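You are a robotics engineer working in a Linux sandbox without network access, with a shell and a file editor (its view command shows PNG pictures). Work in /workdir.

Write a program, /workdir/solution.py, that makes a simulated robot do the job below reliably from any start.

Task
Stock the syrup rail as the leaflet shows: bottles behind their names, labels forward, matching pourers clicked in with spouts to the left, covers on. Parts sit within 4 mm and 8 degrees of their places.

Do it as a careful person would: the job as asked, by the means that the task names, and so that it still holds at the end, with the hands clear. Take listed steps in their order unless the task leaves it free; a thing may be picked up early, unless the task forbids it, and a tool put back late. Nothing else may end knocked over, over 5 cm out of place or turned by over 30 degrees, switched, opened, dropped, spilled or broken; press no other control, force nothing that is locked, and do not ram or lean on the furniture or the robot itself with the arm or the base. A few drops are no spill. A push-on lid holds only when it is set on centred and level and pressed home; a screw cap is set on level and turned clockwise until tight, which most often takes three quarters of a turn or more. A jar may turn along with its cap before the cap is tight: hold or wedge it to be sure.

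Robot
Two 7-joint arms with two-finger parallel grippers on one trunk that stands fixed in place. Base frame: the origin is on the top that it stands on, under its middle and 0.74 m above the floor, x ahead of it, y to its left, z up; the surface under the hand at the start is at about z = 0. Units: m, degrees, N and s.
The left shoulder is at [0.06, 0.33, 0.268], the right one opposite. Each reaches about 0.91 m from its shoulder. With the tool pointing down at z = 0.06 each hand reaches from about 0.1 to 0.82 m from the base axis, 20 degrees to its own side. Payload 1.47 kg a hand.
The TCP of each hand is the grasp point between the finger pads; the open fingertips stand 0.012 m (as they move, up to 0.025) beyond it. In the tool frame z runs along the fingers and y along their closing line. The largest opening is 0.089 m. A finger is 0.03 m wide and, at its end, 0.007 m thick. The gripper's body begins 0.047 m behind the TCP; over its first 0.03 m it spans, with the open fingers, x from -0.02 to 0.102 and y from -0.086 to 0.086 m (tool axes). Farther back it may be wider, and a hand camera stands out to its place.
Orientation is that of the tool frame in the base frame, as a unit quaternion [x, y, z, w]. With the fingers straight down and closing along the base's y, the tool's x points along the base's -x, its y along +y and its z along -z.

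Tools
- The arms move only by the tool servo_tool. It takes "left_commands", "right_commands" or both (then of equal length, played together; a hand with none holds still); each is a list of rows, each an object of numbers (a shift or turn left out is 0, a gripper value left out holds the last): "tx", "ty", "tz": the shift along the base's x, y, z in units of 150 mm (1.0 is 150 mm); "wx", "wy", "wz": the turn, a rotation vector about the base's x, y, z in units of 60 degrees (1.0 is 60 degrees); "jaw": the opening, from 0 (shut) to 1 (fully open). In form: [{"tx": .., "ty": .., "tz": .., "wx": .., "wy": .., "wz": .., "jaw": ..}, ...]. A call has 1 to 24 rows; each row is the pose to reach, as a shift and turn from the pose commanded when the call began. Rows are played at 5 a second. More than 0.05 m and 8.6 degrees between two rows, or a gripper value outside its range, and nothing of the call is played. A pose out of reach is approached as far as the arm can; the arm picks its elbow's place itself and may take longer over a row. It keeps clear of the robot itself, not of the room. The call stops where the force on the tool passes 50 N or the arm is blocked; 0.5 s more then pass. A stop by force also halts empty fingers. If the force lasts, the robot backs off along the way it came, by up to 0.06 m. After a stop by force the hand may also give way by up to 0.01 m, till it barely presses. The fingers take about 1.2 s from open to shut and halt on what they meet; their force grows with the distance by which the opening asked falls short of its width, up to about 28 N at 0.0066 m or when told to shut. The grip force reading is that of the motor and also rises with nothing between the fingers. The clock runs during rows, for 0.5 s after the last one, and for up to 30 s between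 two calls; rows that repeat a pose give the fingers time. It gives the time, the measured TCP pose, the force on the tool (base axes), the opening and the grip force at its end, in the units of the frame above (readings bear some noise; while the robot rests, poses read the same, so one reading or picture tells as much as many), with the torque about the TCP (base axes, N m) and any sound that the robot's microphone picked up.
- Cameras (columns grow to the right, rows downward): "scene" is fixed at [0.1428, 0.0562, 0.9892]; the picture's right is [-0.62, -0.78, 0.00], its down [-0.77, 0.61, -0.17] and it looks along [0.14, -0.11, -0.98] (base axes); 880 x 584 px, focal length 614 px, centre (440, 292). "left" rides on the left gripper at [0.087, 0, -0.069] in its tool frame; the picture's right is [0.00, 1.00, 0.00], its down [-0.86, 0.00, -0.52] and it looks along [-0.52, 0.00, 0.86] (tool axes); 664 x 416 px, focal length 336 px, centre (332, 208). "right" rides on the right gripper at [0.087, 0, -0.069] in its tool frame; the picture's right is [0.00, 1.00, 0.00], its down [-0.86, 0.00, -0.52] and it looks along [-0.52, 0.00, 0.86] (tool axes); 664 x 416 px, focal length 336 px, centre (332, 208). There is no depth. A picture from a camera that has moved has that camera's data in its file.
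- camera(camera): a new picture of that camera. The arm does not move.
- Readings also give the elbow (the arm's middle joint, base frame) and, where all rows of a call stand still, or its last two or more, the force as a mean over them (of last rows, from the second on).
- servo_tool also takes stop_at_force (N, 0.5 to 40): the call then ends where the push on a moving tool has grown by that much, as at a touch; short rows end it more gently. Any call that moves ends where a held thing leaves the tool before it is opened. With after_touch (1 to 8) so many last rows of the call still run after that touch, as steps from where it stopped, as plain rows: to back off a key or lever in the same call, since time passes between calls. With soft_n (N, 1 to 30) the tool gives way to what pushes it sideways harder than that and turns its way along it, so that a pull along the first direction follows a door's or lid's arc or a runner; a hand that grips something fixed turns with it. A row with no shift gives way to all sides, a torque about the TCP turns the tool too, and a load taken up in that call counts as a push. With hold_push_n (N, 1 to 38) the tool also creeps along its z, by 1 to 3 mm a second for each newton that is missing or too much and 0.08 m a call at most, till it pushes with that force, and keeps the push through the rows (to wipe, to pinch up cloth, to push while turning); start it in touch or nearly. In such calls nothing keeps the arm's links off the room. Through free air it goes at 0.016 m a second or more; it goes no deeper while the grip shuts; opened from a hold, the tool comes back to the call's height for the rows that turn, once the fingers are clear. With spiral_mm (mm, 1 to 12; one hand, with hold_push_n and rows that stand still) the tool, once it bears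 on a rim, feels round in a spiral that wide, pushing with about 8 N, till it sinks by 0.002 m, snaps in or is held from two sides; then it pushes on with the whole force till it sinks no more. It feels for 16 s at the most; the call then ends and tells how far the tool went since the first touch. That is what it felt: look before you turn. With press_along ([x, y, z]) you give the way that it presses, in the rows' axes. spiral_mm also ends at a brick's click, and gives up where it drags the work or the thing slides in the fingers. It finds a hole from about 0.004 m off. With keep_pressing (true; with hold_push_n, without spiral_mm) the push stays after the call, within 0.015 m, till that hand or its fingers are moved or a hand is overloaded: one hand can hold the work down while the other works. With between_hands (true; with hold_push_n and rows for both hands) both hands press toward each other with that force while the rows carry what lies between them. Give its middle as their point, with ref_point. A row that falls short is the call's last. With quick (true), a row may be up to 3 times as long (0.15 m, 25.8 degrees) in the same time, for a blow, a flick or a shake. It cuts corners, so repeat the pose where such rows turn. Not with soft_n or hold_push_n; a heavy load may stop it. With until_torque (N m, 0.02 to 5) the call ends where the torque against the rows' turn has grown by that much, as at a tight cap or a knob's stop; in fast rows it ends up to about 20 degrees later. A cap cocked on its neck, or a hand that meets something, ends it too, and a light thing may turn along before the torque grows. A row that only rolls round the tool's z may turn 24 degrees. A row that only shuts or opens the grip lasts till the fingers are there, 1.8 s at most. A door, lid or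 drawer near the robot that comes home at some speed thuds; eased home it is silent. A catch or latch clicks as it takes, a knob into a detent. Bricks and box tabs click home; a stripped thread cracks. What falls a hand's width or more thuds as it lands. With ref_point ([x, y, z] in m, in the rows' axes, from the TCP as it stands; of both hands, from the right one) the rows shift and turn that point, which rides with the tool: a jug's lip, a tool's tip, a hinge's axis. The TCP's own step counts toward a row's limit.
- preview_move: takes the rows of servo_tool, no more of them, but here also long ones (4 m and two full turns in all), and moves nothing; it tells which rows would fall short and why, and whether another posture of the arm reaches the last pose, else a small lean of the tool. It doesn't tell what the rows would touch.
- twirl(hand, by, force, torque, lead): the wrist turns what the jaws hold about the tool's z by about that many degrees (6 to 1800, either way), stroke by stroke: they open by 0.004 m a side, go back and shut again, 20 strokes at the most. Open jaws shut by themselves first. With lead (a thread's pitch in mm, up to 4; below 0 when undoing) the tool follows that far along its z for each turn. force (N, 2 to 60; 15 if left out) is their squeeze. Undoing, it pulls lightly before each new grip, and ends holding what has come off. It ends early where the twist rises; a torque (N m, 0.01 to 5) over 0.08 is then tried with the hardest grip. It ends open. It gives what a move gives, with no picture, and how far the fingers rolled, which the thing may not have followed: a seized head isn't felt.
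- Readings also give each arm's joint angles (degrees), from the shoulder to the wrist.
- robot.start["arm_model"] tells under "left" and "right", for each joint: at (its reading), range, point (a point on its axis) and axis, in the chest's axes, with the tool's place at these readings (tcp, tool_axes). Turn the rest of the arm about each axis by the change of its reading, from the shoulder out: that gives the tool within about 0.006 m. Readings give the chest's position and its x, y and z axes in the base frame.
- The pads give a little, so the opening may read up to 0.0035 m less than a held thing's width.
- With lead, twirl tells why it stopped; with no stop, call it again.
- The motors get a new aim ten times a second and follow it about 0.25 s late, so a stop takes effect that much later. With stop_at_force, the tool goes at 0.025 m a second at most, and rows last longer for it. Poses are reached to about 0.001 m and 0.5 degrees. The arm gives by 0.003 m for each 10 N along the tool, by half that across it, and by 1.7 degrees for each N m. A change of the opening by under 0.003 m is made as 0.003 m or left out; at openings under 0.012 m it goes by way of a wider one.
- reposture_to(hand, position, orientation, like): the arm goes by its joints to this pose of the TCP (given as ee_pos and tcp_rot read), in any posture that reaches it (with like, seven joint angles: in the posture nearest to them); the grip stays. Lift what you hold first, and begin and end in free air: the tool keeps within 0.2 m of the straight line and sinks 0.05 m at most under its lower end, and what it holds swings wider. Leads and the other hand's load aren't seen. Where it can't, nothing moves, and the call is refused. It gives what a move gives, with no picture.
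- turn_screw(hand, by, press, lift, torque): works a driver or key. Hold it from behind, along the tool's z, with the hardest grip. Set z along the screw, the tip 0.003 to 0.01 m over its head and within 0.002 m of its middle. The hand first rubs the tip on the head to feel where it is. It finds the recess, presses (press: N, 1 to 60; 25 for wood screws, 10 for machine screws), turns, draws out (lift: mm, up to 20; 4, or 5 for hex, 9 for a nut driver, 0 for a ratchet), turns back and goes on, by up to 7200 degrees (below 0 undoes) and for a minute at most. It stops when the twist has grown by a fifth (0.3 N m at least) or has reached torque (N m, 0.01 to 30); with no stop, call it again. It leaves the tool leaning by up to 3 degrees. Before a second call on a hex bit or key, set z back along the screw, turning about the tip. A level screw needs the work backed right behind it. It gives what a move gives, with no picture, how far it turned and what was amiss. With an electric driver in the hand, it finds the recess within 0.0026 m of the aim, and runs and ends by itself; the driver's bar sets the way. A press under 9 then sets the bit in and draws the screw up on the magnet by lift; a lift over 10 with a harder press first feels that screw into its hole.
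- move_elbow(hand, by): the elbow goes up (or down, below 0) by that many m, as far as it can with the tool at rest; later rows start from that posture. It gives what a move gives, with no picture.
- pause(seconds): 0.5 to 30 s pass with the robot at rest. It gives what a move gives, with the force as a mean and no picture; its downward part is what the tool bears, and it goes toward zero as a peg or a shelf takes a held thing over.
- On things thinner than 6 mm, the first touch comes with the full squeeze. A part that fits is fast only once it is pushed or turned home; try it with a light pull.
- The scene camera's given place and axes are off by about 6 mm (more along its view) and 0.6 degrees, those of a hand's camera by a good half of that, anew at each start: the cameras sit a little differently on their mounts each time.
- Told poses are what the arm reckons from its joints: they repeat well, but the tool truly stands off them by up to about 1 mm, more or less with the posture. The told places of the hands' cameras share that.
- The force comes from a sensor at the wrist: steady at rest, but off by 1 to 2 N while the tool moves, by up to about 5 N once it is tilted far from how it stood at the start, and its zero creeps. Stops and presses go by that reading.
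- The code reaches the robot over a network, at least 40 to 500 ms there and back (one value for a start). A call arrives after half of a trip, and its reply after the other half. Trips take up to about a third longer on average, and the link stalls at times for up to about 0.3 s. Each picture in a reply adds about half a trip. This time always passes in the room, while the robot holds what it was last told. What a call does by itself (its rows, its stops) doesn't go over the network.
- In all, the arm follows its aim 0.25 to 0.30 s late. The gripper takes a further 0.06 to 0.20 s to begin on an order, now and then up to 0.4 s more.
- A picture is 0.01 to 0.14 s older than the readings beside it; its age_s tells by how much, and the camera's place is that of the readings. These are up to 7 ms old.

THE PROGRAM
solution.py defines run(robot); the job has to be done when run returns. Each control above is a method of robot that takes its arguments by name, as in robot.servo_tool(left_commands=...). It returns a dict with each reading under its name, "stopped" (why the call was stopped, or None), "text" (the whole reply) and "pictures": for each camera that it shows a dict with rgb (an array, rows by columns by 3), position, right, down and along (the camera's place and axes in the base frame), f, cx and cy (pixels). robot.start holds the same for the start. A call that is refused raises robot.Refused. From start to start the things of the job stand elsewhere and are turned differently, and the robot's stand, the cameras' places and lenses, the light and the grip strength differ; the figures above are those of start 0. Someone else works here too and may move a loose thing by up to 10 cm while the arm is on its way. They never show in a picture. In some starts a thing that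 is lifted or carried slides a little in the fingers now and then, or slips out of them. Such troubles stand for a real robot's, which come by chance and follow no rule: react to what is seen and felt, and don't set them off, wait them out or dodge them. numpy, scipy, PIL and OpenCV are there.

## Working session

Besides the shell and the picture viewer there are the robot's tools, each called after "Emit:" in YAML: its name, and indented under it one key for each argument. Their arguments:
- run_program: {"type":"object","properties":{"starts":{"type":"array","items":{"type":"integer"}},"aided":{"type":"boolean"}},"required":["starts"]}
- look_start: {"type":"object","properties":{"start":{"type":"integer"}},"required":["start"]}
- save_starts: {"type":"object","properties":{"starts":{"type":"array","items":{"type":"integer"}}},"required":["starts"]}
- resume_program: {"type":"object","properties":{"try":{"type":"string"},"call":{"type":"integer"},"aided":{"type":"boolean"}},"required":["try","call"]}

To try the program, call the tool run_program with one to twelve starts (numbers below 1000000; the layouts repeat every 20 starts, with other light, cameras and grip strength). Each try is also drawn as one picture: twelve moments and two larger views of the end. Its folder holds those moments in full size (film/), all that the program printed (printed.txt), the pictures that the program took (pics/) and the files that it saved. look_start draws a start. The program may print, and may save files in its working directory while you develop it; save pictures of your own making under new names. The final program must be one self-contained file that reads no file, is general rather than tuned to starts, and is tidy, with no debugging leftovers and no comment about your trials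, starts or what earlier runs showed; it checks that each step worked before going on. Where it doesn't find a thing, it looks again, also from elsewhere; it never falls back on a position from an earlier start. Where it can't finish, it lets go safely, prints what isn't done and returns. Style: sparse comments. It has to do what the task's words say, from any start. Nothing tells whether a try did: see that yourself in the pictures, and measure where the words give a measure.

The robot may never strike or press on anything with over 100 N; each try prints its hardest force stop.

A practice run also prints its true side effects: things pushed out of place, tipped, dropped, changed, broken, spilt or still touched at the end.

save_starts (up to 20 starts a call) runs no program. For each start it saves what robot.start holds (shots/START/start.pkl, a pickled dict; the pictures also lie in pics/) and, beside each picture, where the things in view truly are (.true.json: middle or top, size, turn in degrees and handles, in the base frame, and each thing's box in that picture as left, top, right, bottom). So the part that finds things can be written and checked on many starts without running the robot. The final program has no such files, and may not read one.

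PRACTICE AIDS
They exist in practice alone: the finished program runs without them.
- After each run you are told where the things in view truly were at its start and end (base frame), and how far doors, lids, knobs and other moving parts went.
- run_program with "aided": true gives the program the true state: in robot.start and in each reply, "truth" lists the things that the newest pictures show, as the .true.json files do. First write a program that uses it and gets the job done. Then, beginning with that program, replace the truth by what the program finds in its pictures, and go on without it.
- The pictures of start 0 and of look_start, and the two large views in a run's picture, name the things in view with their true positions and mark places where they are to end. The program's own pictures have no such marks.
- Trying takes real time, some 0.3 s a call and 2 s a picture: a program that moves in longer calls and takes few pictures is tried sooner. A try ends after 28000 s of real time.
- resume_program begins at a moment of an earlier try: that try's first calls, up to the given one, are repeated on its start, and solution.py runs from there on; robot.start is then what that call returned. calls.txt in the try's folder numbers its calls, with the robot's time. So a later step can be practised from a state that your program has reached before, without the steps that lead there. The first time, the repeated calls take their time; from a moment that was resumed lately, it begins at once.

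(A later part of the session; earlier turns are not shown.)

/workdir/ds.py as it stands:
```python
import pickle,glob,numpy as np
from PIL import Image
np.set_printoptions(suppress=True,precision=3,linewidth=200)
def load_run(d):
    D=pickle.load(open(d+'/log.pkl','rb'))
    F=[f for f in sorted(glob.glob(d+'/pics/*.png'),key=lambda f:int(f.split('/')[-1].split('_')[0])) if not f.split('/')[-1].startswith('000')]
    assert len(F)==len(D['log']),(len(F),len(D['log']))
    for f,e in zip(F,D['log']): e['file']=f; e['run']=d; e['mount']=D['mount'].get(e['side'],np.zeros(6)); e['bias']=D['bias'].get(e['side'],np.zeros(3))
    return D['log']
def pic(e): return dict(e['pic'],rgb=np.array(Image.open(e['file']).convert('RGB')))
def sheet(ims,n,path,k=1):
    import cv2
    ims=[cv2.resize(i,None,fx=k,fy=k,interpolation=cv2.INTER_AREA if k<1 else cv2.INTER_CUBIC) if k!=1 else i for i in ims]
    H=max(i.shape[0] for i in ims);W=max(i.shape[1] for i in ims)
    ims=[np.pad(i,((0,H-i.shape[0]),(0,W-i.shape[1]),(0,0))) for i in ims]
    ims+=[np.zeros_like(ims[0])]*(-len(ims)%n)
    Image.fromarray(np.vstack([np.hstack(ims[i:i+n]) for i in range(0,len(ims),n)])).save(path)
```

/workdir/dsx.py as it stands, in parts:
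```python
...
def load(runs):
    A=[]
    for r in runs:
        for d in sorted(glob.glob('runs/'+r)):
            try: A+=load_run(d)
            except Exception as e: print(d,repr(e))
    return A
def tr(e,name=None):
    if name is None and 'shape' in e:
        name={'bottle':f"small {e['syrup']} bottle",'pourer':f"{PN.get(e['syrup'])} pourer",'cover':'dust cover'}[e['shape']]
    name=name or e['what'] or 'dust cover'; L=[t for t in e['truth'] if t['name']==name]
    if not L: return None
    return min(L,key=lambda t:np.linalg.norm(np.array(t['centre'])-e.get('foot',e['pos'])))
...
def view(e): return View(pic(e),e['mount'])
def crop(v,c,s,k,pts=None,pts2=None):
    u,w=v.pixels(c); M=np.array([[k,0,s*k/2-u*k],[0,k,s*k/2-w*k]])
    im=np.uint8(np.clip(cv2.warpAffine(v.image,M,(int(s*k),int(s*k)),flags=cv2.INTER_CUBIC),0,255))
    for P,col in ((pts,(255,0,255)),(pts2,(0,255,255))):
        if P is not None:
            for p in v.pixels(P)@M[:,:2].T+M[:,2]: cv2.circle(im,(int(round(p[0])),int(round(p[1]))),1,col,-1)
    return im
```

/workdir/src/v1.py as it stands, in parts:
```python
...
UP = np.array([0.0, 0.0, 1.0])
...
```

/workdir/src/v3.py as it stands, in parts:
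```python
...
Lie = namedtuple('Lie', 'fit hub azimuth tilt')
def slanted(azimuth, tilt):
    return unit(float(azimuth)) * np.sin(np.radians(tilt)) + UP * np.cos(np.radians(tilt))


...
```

```bash
cd /workdir; echo 248; awk '/== cover violet/{p=1} p' runs/031_start248/log.txt | cut -c1-250 | sed -n 8,36p; echo 250; awk '/== pourer mint/{p=1} p' runs/031_start250/log.txt | cut -c1-250 | sed -n 8,46p
```

```text
248
DROPPED cover 0.23 10 call 837
   test drop
    SHOT 840 [([0.08, -0.088, 0.017], 133.0, 91), ([0.35, -0.071, 0.186], -73.0, 0), ([0.349, -0.14, 0.186], -80.0, 0), ([0.351, 0.0, 0.186], 180.0, 0)]
  survey []
  fallen? [(0.47, array([0.347, 0.195])), (0.43, array([0.138, 0.257])), (0.43, array([0.138, 0.257])), (0.4, array([0.395, 0.076])), (0.4, array([0.473, 0.163])), (0.35, array([0.318, 0.195]))]
  survey []
  fallen? [(0.72, array([ 0.083, -0.089])), (0.66, array([ 0.082, -0.089])), (0.41, array([ 0.137, -0.268])), (0.36, array([ 0.119, -0.239])), (0.39, array([0.047, 0.212])), (0.33, array([0.289, 0.011]))]
  survey []
  fallen? [(0.74, array([ 0.081, -0.088])), (0.74, array([ 0.082, -0.088])), (0.54, array([ 0.199, -0.445])), (0.5, array([ 0.329, -0.454])), (0.54, array([ 0.199, -0.445])), (0.51, array([ 0.201, -0.437]))]
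  survey []
  fallen? [(0.67, array([ 0.084, -0.091])), (0.63, array([ 0.082, -0.091])), (0.4, array([0.448, 0.146])), (0.43, array([0.059, 0.124])), (0.43, array([ 0.118, -0.156])), (0.4, array([ 0.452, -0.349]))]
  survey []
  fallen? [(0.5, array([ 0.083, -0.093])), (0.39, array([0.263, 0.184])), (0.44, array([ 0.082, -0.092])), (0.38, array([0.418, 0.188])), (0.39, array([0.262, 0.184])), (0.48, array([0.161, 0.28 ]))]
  survey []
  fallen? [(0.76, array([ 0.085, -0.09 ])), (0.53, array([0.082, 0.047])), (0.53, array([0.082, 0.047])), (0.53, array([0.082, 0.047])), (0.66, array([ 0.082, -0.09 ])), (0.53, array([0.082, 0.047]))]
  survey []
  fallen? [(0.48, array([0.161, 0.133])), (0.41, array([0.418, 0.196])), (0.36, array([0.161, 0.107])), (0.34, array([ 0.358, -0.27 ])), (0.31, array([0.37 , 0.194])), (0.32, array([0.304, 0.191]))]
SETBACK the cover was not found standing width
    SHOT 870 [([0.08, -0.088, 0.017], 133.0, 91), ([0.35, -0.071, 0.186], -73.0, 0), ([0.349, -0.14, 0.186], -80.0, 0), ([0.351, 0.0, 0.186], 180.0, 0)]
  survey []
  fallen? [(0.47, array([0.348, 0.195])), (0.44, array([0.137, 0.258])), (0.44, array([0.137, 0.258])), (0.39, array([0.395, 0.076])), (0.39, array([0.473, 0.163])), (0.36, array([0.361, 0.24 ]))]
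  survey []
  fallen? [(0.71, array([ 0.083, -0.089])), (0.66, array([ 0.082, -0.089])), (0.4, array([0.044, 0.214])), (0.37, array([ 0.119, -0.241])), (0.43, array([0.167, 0.144])), (0.38, array([0.107, 0.137]))]
  survey []
  fallen? [(0.78, array([ 0.082, -0.087])), (0.78, array([ 0.082, -0.087])), (0.53, array([ 0.199, -0.437])), (0.53, array([ 0.199, -0.437])), (0.53, array([ 0.199, -0.437])), (0.53, array([ 0.199, -0.437]))]
  survey []
  fallen? [(0.67, array([ 0.084, -0.091])), (0.63, array([ 0.082, -0.09 ])), (0.46, array([0.116, 0.038])), (0.45, array([0.064, 0.127])), (0.49, array([0.172, 0.143])), (0.4, array([ 0.451, -0.348]))]
  survey []
  fallen? [(0.51, array([ 0.084, -0.093])), (0.43, array([ 0.082, -0.094])), (0.5, array([0.161, 0.28 ])), (0.39, array([0.264, 0.184])), (0.38, array([0.418, 0.19 ])), (0.39, array([0.14 , 0.215]))]
250
DROPPED pourer 0.22 10 call 417
   test drop
    SHOT 420 [([0.271, -0.026, 0.022], -179.0, 116)]
== pourer mint 585.5 call 420
  survey []
  fallen? [(0.62, array([ 0.26, -0.02])), (0.62, array([ 0.26, -0.02])), (0.53, array([ 0.258, -0.017])), (0.52, array([ 0.258, -0.017]))]
    lie #83 c429 fit 0.66 [ 0.257 -0.023  0.029] az -12 tilt 116 true 116 err [-0.306  0.127 -0.059]
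  right [   0.257   -0.023    0.035 -192.025    0.       0.   ] [ 0.21  -0.146  0.035 70.223  0.     0.   ] 0.052 1 5
    gripped 0.0347 [ 0.257 -0.023  0.034]
      ! 440 servo_tool ['heard: thud', 'stopped in row 7 (left hand): the held thing left the tool; the commanded pose is now the measured one']
    rested 0.0014 [ 0.209 -0.145  0.149]
SETBACK stopped in row 7 (left hand): the held thing left the tool; the commanded pose is now the measured one width 0.0456 [ 0.209 -0.145  0.15  70.05  -0.066 -0.094]
  survey []
  fallen? []
  survey ['violet 0.79 e1']
  fallen? [(0.7, array([ 0.154, -0.266])), (0.32, array([ 0.148, -0.254]))]
  survey []
  fallen? [(0.82, array([ 0.155, -0.267])), (0.4, array([ 0.154, -0.257]))]
  survey ['violet 0.81 e2']
  fallen? [(0.66, array([ 0.159, -0.264])), (0.45, array([ 0.157, -0.257]))]
  survey ['violet 0.82 e1']
  fallen? [(0.77, array([ 0.152, -0.267])), (0.37, array([ 0.16 , -0.257])), (0.32, array([ 0.141, -0.264]))]
  survey ['violet 0.79 e1']
  fallen? []
  survey ['violet 0.79 e1']
  fallen? [(0.76, array([ 0.153, -0.269])), (0.33, array([ 0.142, -0.271])), (0.37, array([ 0.159, -0.257]))]
  survey ['violet 0.85 e1']
  fallen? []
SETBACK the pourer was not found standing width 0.0456 [   0.26   -0.06    0.39 -170.      0.      0.  ]
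  survey []
  fallen? []
  survey ['violet 0.77 e1']
  fallen? [(0.69, array([ 0.154, -0.266])), (0.36, array([ 0.148, -0.254]))]
  survey []
  fallen? [(0.84, array([ 0.156, -0.267])), (0.37, array([ 0.154, -0.257]))]
  survey ['violet 0.83 e2']
  fallen? [(0.65, array([ 0.158, -0.264])), (0.44, array([ 0.157, -0.257]))]
  survey ['violet 0.82 e1']
  fallen? [(0.76, array([ 0.153, -0.268])), (0.36, array([ 0.16 , -0.257])), (0.31, array([ 0.141, -0.263]))]
```

```bash
cd /workdir; cat > t.py <<'EOF'
from dsx import *
A=load(['031_start246','031_start247','031_start249','031_start241'])
E=[e for e in A if e['tag']=='lie' and e['shape']=='cover' and e['lie'][0]>.45]
ims=[]
for e in E[:8]+E[30:36]:
    l=Lie(*e['lie']); v=view(e); v.image=pic(e)['rgb'].astype(np.float32)*1.6
    ims.append(crop(v,l.hub,130,2.6,None,np.array([l.hub+.035*slanted(l.azimuth,91)])))
U=[e for e in A if e['tag']=='observe' and e['shape']=='cover']
for e in [e for e in U if tr(e)['tilt']>170][:30:5][:4]+[e for e in U if tr(e)['tilt']<5][4:30:14][:2]:
    v=view(e); v.image=pic(e)['rgb'].astype(np.float32)*1.6; ims.append(crop(v,e['foot']+.03*UP,130,2.6))
sheet(ims,5,'v/a.png')
EOF
python3 t.py
```

```text
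(no output)
```

View /workdir/v/a.png

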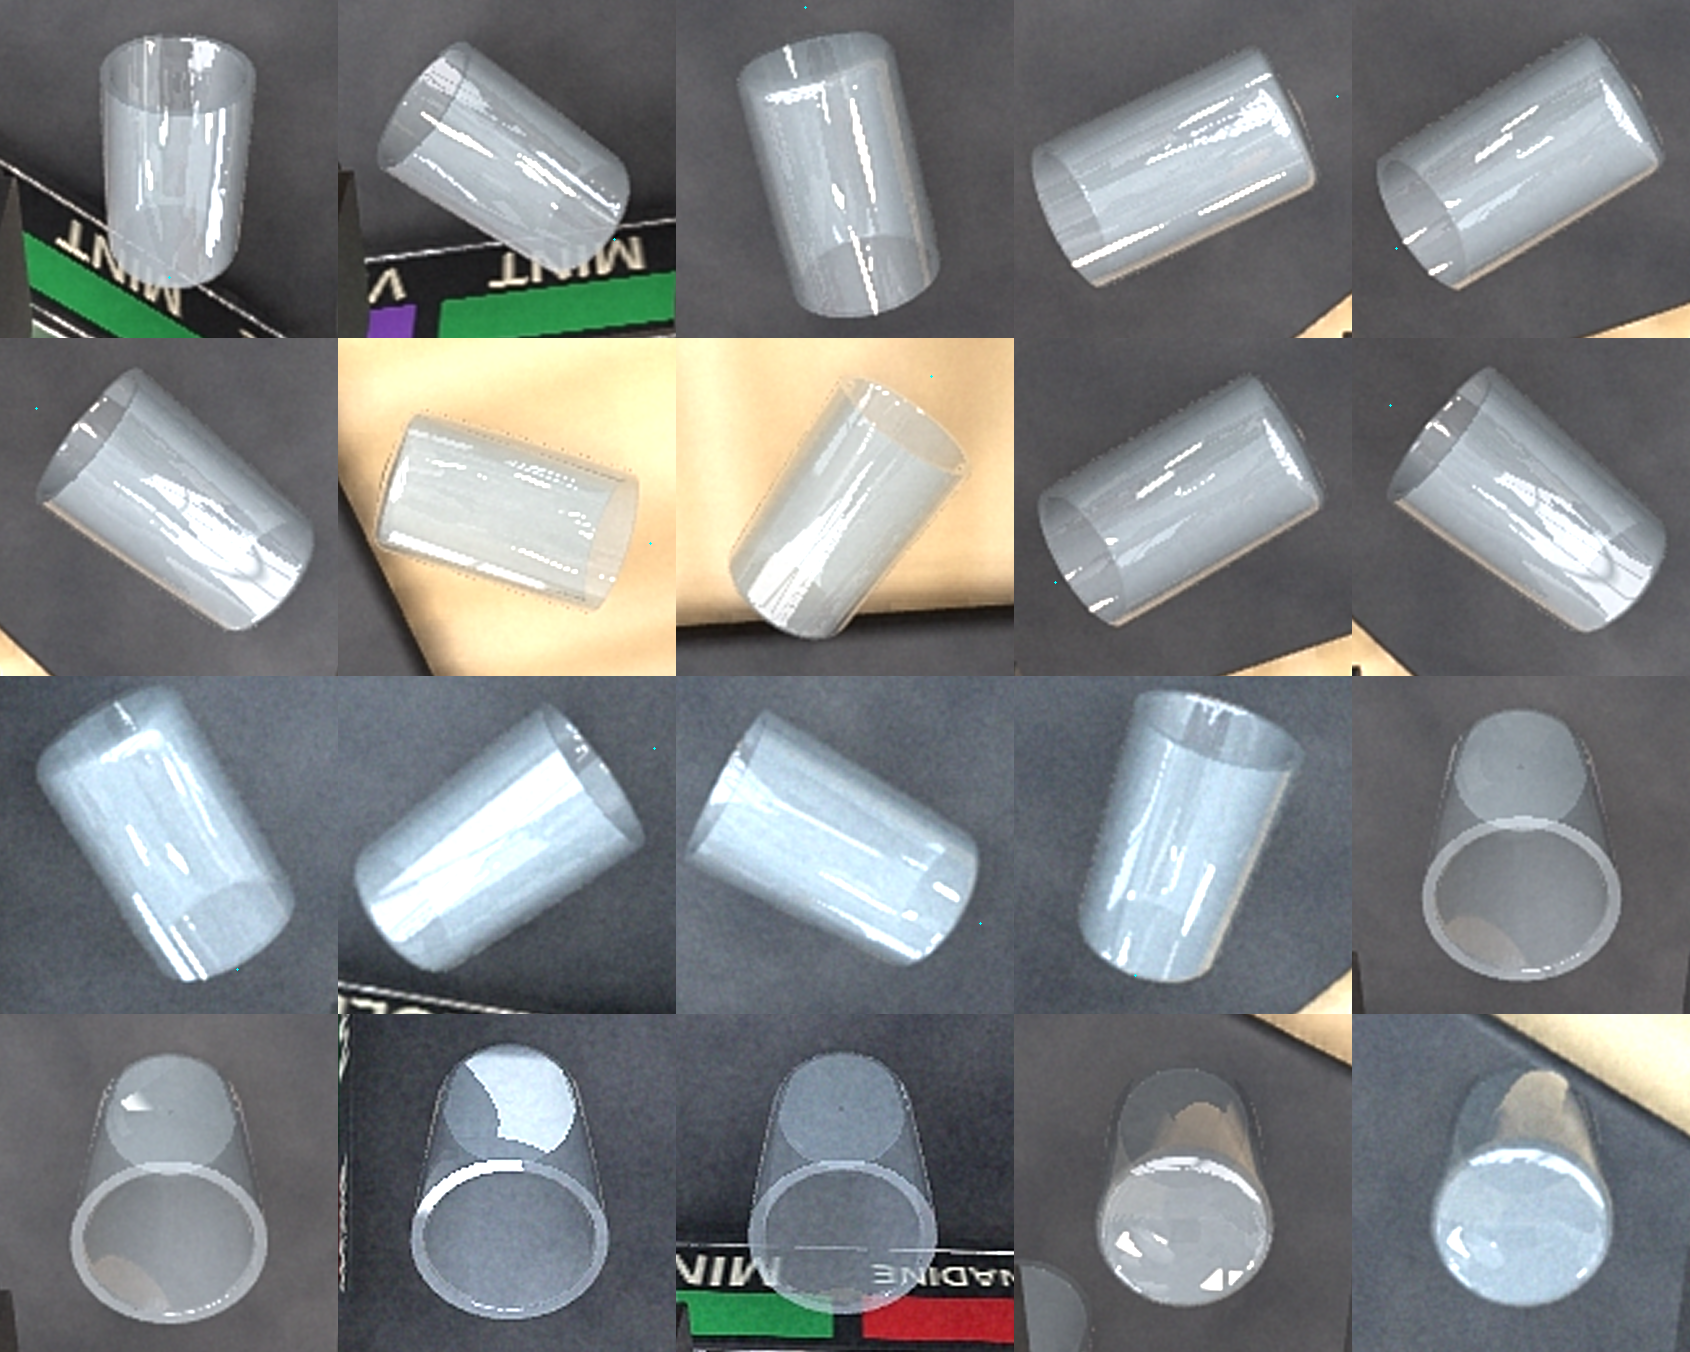

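```bash
cd /workdir && wc -l src/*.py && cat build.py && cat src/m1.py
```

```text
   217 src/a_aided.py
    90 src/a_motion.py
   111 src/dev.py
   594 src/j1.py
   197 src/m1.py
    32 src/probe1.py
    34 src/probe2.py
   343 src/v1.py
    68 src/v2.py
   127 src/v3.py
    10 src/x_bottles.py
    17 src/x_cov.py
    60 src/x_drop.py
    45 src/x_fall.py
    29 src/x_hang.py
    10 src/x_prep.py
    25 src/x_t.py
  2009 total
import sys
src=''.join(open(f'src/{n}.py').read() for n in ('v1','v2','v3','m1','j1'))
if sys.argv[1]=='final':
    src=''.join(l for l in src.splitlines(True) if not l.rstrip().endswith('#DEV'))
else:
    src+=''.join(open(f'src/{n}.py').read() for n in ['dev']+sys.argv[2:])
open('solution.py','w').write(src); compile(src,'solution.py','exec'); print(len(src.splitlines()),'lines')


SHOULDER = np.array([0.06, 0.33, 0.268])
FULL_OPENING, OPENING = 0.0888, 0.046
PAD = 0.012
TWIST_LIMIT, WRIST_REACH = 152, 0.618
TRAVEL, HOVER, MARGIN = 0.27, 0.15, 0.012
HOME, HOME_JOINTS = np.array([0.3, 0.05, 0.39, -50, 0, 0]), [45, -20, 3, 108, 0, 90, 0]
LEANS, LEAST_LEAN, MOST_LEAN = np.arange(0, 45, 2), -30, 65

# A pose is x, y, z of the middle of the pads, the heading of the camera's side of the hand,
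# the fingers' lean toward that side, and their sway across it.
# The camera, and spheres (x, y, z, radius) round the open hand, in tool axes from the middle of the pads:
CAMERA = (0.087, 0, -0.081)
HAND = np.array([(0, 0, -0.105, 0.042), (0, 0, -0.15, 0.047), (0, 0, -0.2, 0.055), (0, 0, -0.26, 0.075),
                 (-0.045, 0, -0.125, 0.03), (*CAMERA, 0.023), (0.06, 0, -0.115, 0.025)]
                + [(x, side * (OPENING / 2 + y), z, radius) for side in (-1, 1) for x, y, z, radius in
                   [(0, 0.023, -0.072, 0.02), (0, 0.015, -0.04, 0.018), (-0.009, 0.006, -0.017, 0.009),
                    (0.009, 0.006, -0.017, 0.009), (-0.009, 0.003, 0.006, 0.007), (0.009, 0.003, 0.006, 0.007)]])
# Posts (x, y, radius, top) round the robot's own shoulders and camera mast.
TRUNK = [(0.06, 0.33, 0.09, 0.4), (0.06, -0.33, 0.09, 0.4), (0.02, 0.0, 0.06, 1.0)]


class Setback(Exception):
    """A step did not go as expected."""


def tool_axes(poses):
    return Rotation.from_euler('ZYX', poses[..., 3:] * [1, -1, 1] + [0, 0, 180], degrees=True).as_matrix()


def outward(position):
    return bearing(position[:2] - SHOULDER[:2])


def shifted(pose, by, turn=0.0):
    return pose + np.r_[by, turn, 0, 0]


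def at_height(pose, height):
    return np.r_[pose[:2], height, pose[3:]]


def posed(position, heading, leans=LEANS):
    """The pose with the first of these leans that the wrist reaches, or None."""
    twist = wrap(heading - outward(position))
    poses = np.array([[*position, outward(position) + twist, lean, 0] for lean in leans])
    fingers = tool_axes(poses)[:, :, 2]
    arm = position - (0.247 + PAD) * fingers - SHOULDER
    along = (arm * fingers).sum(axis=1)
    across = np.linalg.norm(np.cross(arm, fingers), axis=1) - 0.076
    reached = poses[np.hypot(along, across) <= WRIST_REACH]
    return reached[0] if len(reached) and abs(twist) <= TWIST_LIMIT else None


def raised(pose, height=TRAVEL):
    """A pose brought up to a height, or as near to it as leaning further allows."""
    heading = outward(pose) + np.clip(pose[3] - outward(pose), 1 - TWIST_LIMIT, TWIST_LIMIT - 1)
    higher = (posed(np.r_[pose[:2], z], heading, LEANS[LEANS > min(pose[4], LEANS[-1]) - 1.5])
              for z in np.arange(height, pose[2] + 0.002, -0.01))
    return next((stop for stop in higher if stop is not None), pose)


def hand_centres(poses, opening):
    spread = np.sign(HAND[:, 1:2]) * [0, (opening - OPENING) / 2, 0]
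    return poses[:, None, :3] + (HAND[:, :3] + spread) @ tool_axes(poses).transpose(0, 2, 1)


def clearance(poses, posts, opening=OPENING):
    """The open hand's least distance from upright posts over some poses."""
    centres = hand_centres(poses, opening)[:, :, None]
    aside = np.linalg.norm(centres[..., :2] - posts[:, :2], axis=-1) - posts[:, 2]
    above = centres[..., 2] - posts[:, 3]
    gaps = np.hypot(np.maximum(aside, 0), np.maximum(above, 0)) + np.minimum(np.maximum(aside, above), 0)
    return float((gaps - HAND[:, 3:]).min())


def route(start, goal, corners, radius, posts):
    """A short, clear way between posts for a round thing, by two of the corners at most; None if there is none."""
    points = np.vstack([start, goal, corners])[:, :2]
    offsets, spans = (posts[:, :2] - points[:, None])[:, None], (points - points[:, None])[:, :, None]
    lengths = np.linalg.norm(spans, axis=-1)
    shares = np.clip((offsets * spans).sum(axis=-1) / (lengths ** 2 + 1e-12), 0, 1)
    gaps = np.linalg.norm(offsets - shares[..., None] * spans, axis=-1) - posts[:, 2] - radius
    blocked = (gaps < np.minimum(gaps[0, 0] - 0.001, 0.6 * MARGIN)).any(axis=-1)
    tight = np.maximum(1.5 * MARGIN - gaps.min(axis=-1), 0)
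    costs = (lengths[..., 0] + 0.02 + 8 * tight) * (lengths[..., 0] > 0) + 10 * blocked
    totals = costs[0][:, None] + costs + costs[1]
    best = np.unravel_index(np.argmin(totals), totals.shape)
    return [points[i] for i in dict.fromkeys(best) if i > 1] + [points[1]] if totals.min() < 10 else None


def row(shift, turn):
    return dict(zip(('tx', 'ty', 'tz', 'wx', 'wy', 'wz'), map(float, [*shift / 0.15, *turn / 60])))


def park_right_arm(robot):
    """Fold the right arm up over its shoulder, out of the left one's way."""
    start, goal = np.array(robot.start['right_ee_pos']), np.array([0.52, -0.27, 0.38])
    turn = outward(start * [1, -1, 1]) - outward(goal * [1, -1, 1])
    robot.servo_tool(right_commands=[dict(row(share * (goal - start), share * turn * UP), jaw=0.25)
                                     for share in np.linspace(0.1, 1, 12)])
    robot.move_elbow(hand='right', by=0.25)

    joints, model = [95, 4, -87, 50, 0, 45, 0], robot.start['arm_model']['right']
    position, axes = np.array(model['tcp']), Rotation.from_matrix(np.transpose(model['tool_axes']))
    for angle, at, point, axis in reversed(list(zip(joints, model['at'], model['point'], model['axis']))):
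        swing = Rotation.from_rotvec(np.array(axis) * (angle - at), degrees=True)
        position, axes = point + swing.apply(position - point), swing * axes
    reply = robot.reposture_to(hand='right', position=(position + SHOULDER[2] * UP).tolist(),
                               orientation=axes.as_quat().tolist(), like=joints)
    if reply['right_ee_pos'][2] < 0.7:
        raise Setback('the right arm did not get out of the way')


class Arm:
    """The left arm; pose is what it was last told, position where the pads are."""

    def __init__(self, robot):
        self.robot = robot
        self.read(robot.start, resync=True)

    def read(self, reply, resync=False):
        axes = Rotation.from_quat(reply['left_tcp_rot'])
        self.position = reply['left_ee_pos'] + axes.apply(PAD * UP)
        self.width, self.push, self.joints = reply['left_grip_width'], reply['left_force'][2], reply['left_joint angles']
        if resync or reply['stopped'] or 'out of reach' in reply['text']:
            heading, pitch, roll = axes.as_euler('ZYX', degrees=True)
            near = outward(self.position) + self.joints[4] + self.joints[6]
            self.pose = np.r_[self.position, near + wrap(heading - near), -pitch, wrap(roll - 180)]
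        return reply

    def rows(self, poses):
        poses = np.vstack([self.pose, poses])
        axes = tool_axes(poses)
        tcps = poses[:, :3] - PAD * axes[:, :, 2]
        turns = Rotation.from_matrix(axes @ axes[0].T).as_rotvec(degrees=True)
        for before, turn in zip(turns, turns[1:]):
            if np.linalg.norm(turn - before) > 180:
                turn *= 1 - 360 / np.linalg.norm(turn)
        return [row(tcp - tcps[0], turn) for tcp, turn in zip(tcps[1:], turns[1:])]

    def reaches(self, stops):
        stops = [self.pose] + stops
        poses = [np.linspace(a, b, 24 // (len(stops) - 1) + 1)[1:] for a, b in zip(stops, stops[1:])]
        return 'every row is in reach' in self.robot.preview_move(left_commands=self.rows(np.vstack(poses)))['text']

    def play(self, poses, **options):
        reply = self.robot.servo_tool(left_commands=self.rows(poses), **options)
        self.pose = poses[-1]
        return self.read(reply)

    def move(self, pose, step=0.04):
        change = pose - self.pose
        count = int(np.ceil(max(np.linalg.norm(change[:3]) / step, abs(change[3:]).sum() / 8) - 0.02))
        if not count:
            return
        shares = np.r_[0.4, 1:count, count - 0.4, count] / count if count > 2 else np.arange(1, count + 1) / count
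        for poses in np.array_split(self.pose + shares[:, None] * change, len(shares) // 23 + 1):
            reply = self.play(poses)
            if reply['stopped'] or np.linalg.norm(self.position - poses[-1, :3]) > 0.004:
                self.read(reply, resync=True)
                raise Setback(reply['stopped'] or 'the arm fell short')

    def withdraw(self):
        """Rise, and go home by the joints if the forearm has rolled over."""
        with suppress(Setback):
            self.move(raised(self.pose, TRAVEL + 0.03), step=0.02)
        if abs(self.joints[4]) > 25 and self.position[2] > TRAVEL:
            axes = Rotation.from_matrix(tool_axes(HOME))
            self.read(self.robot.reposture_to(hand='left', position=(HOME[:3] - axes.apply(PAD * UP)).tolist(),
                                              orientation=axes.as_quat().tolist(), like=HOME_JOINTS), resync=True)

    def lower(self, height, force):
        """Go down to a height; tells whether a touch ended that early."""
        count = int(np.clip(np.ceil((self.pose[2] - height) / 0.01), 1, 24))
        poses = np.linspace(self.pose, at_height(self.pose, height), count + 1)[1:]
        return bool(self.play(poses, stop_at_force=force)['stopped'])

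    def jaws(self, opening):
        self.read(self.robot.servo_tool(left_commands=[{'jaw': opening / FULL_OPENING}]))

    def weigh(self):
        self.read(self.robot.pause(seconds=0.5))
        return self.push

    def press(self, limit):
        """Push straight down, harder and harder; tells whether something clicked."""
        start, unloaded, clicked = self.position, self.push, False
        for _ in range(40):
            reply = self.play(shifted(self.pose, np.r_[(start - self.position)[:2], -0.002])[None])
            clicked = any(sound in str(reply.get('heard')) for sound in ('snap', 'click'))
            if clicked or reply['stopped'] or self.push - unloaded > limit or start[2] - self.position[2] > 0.01:
                break
        DEV.say('    press', _, round(self.push - unloaded, 1), (self.position - start) * 1e3, reply.get('heard'))  #DEV
        self.play(np.linspace(self.pose, np.r_[start[:2], self.position[2], self.pose[3:]], 3)[1:])
        return clicked
```

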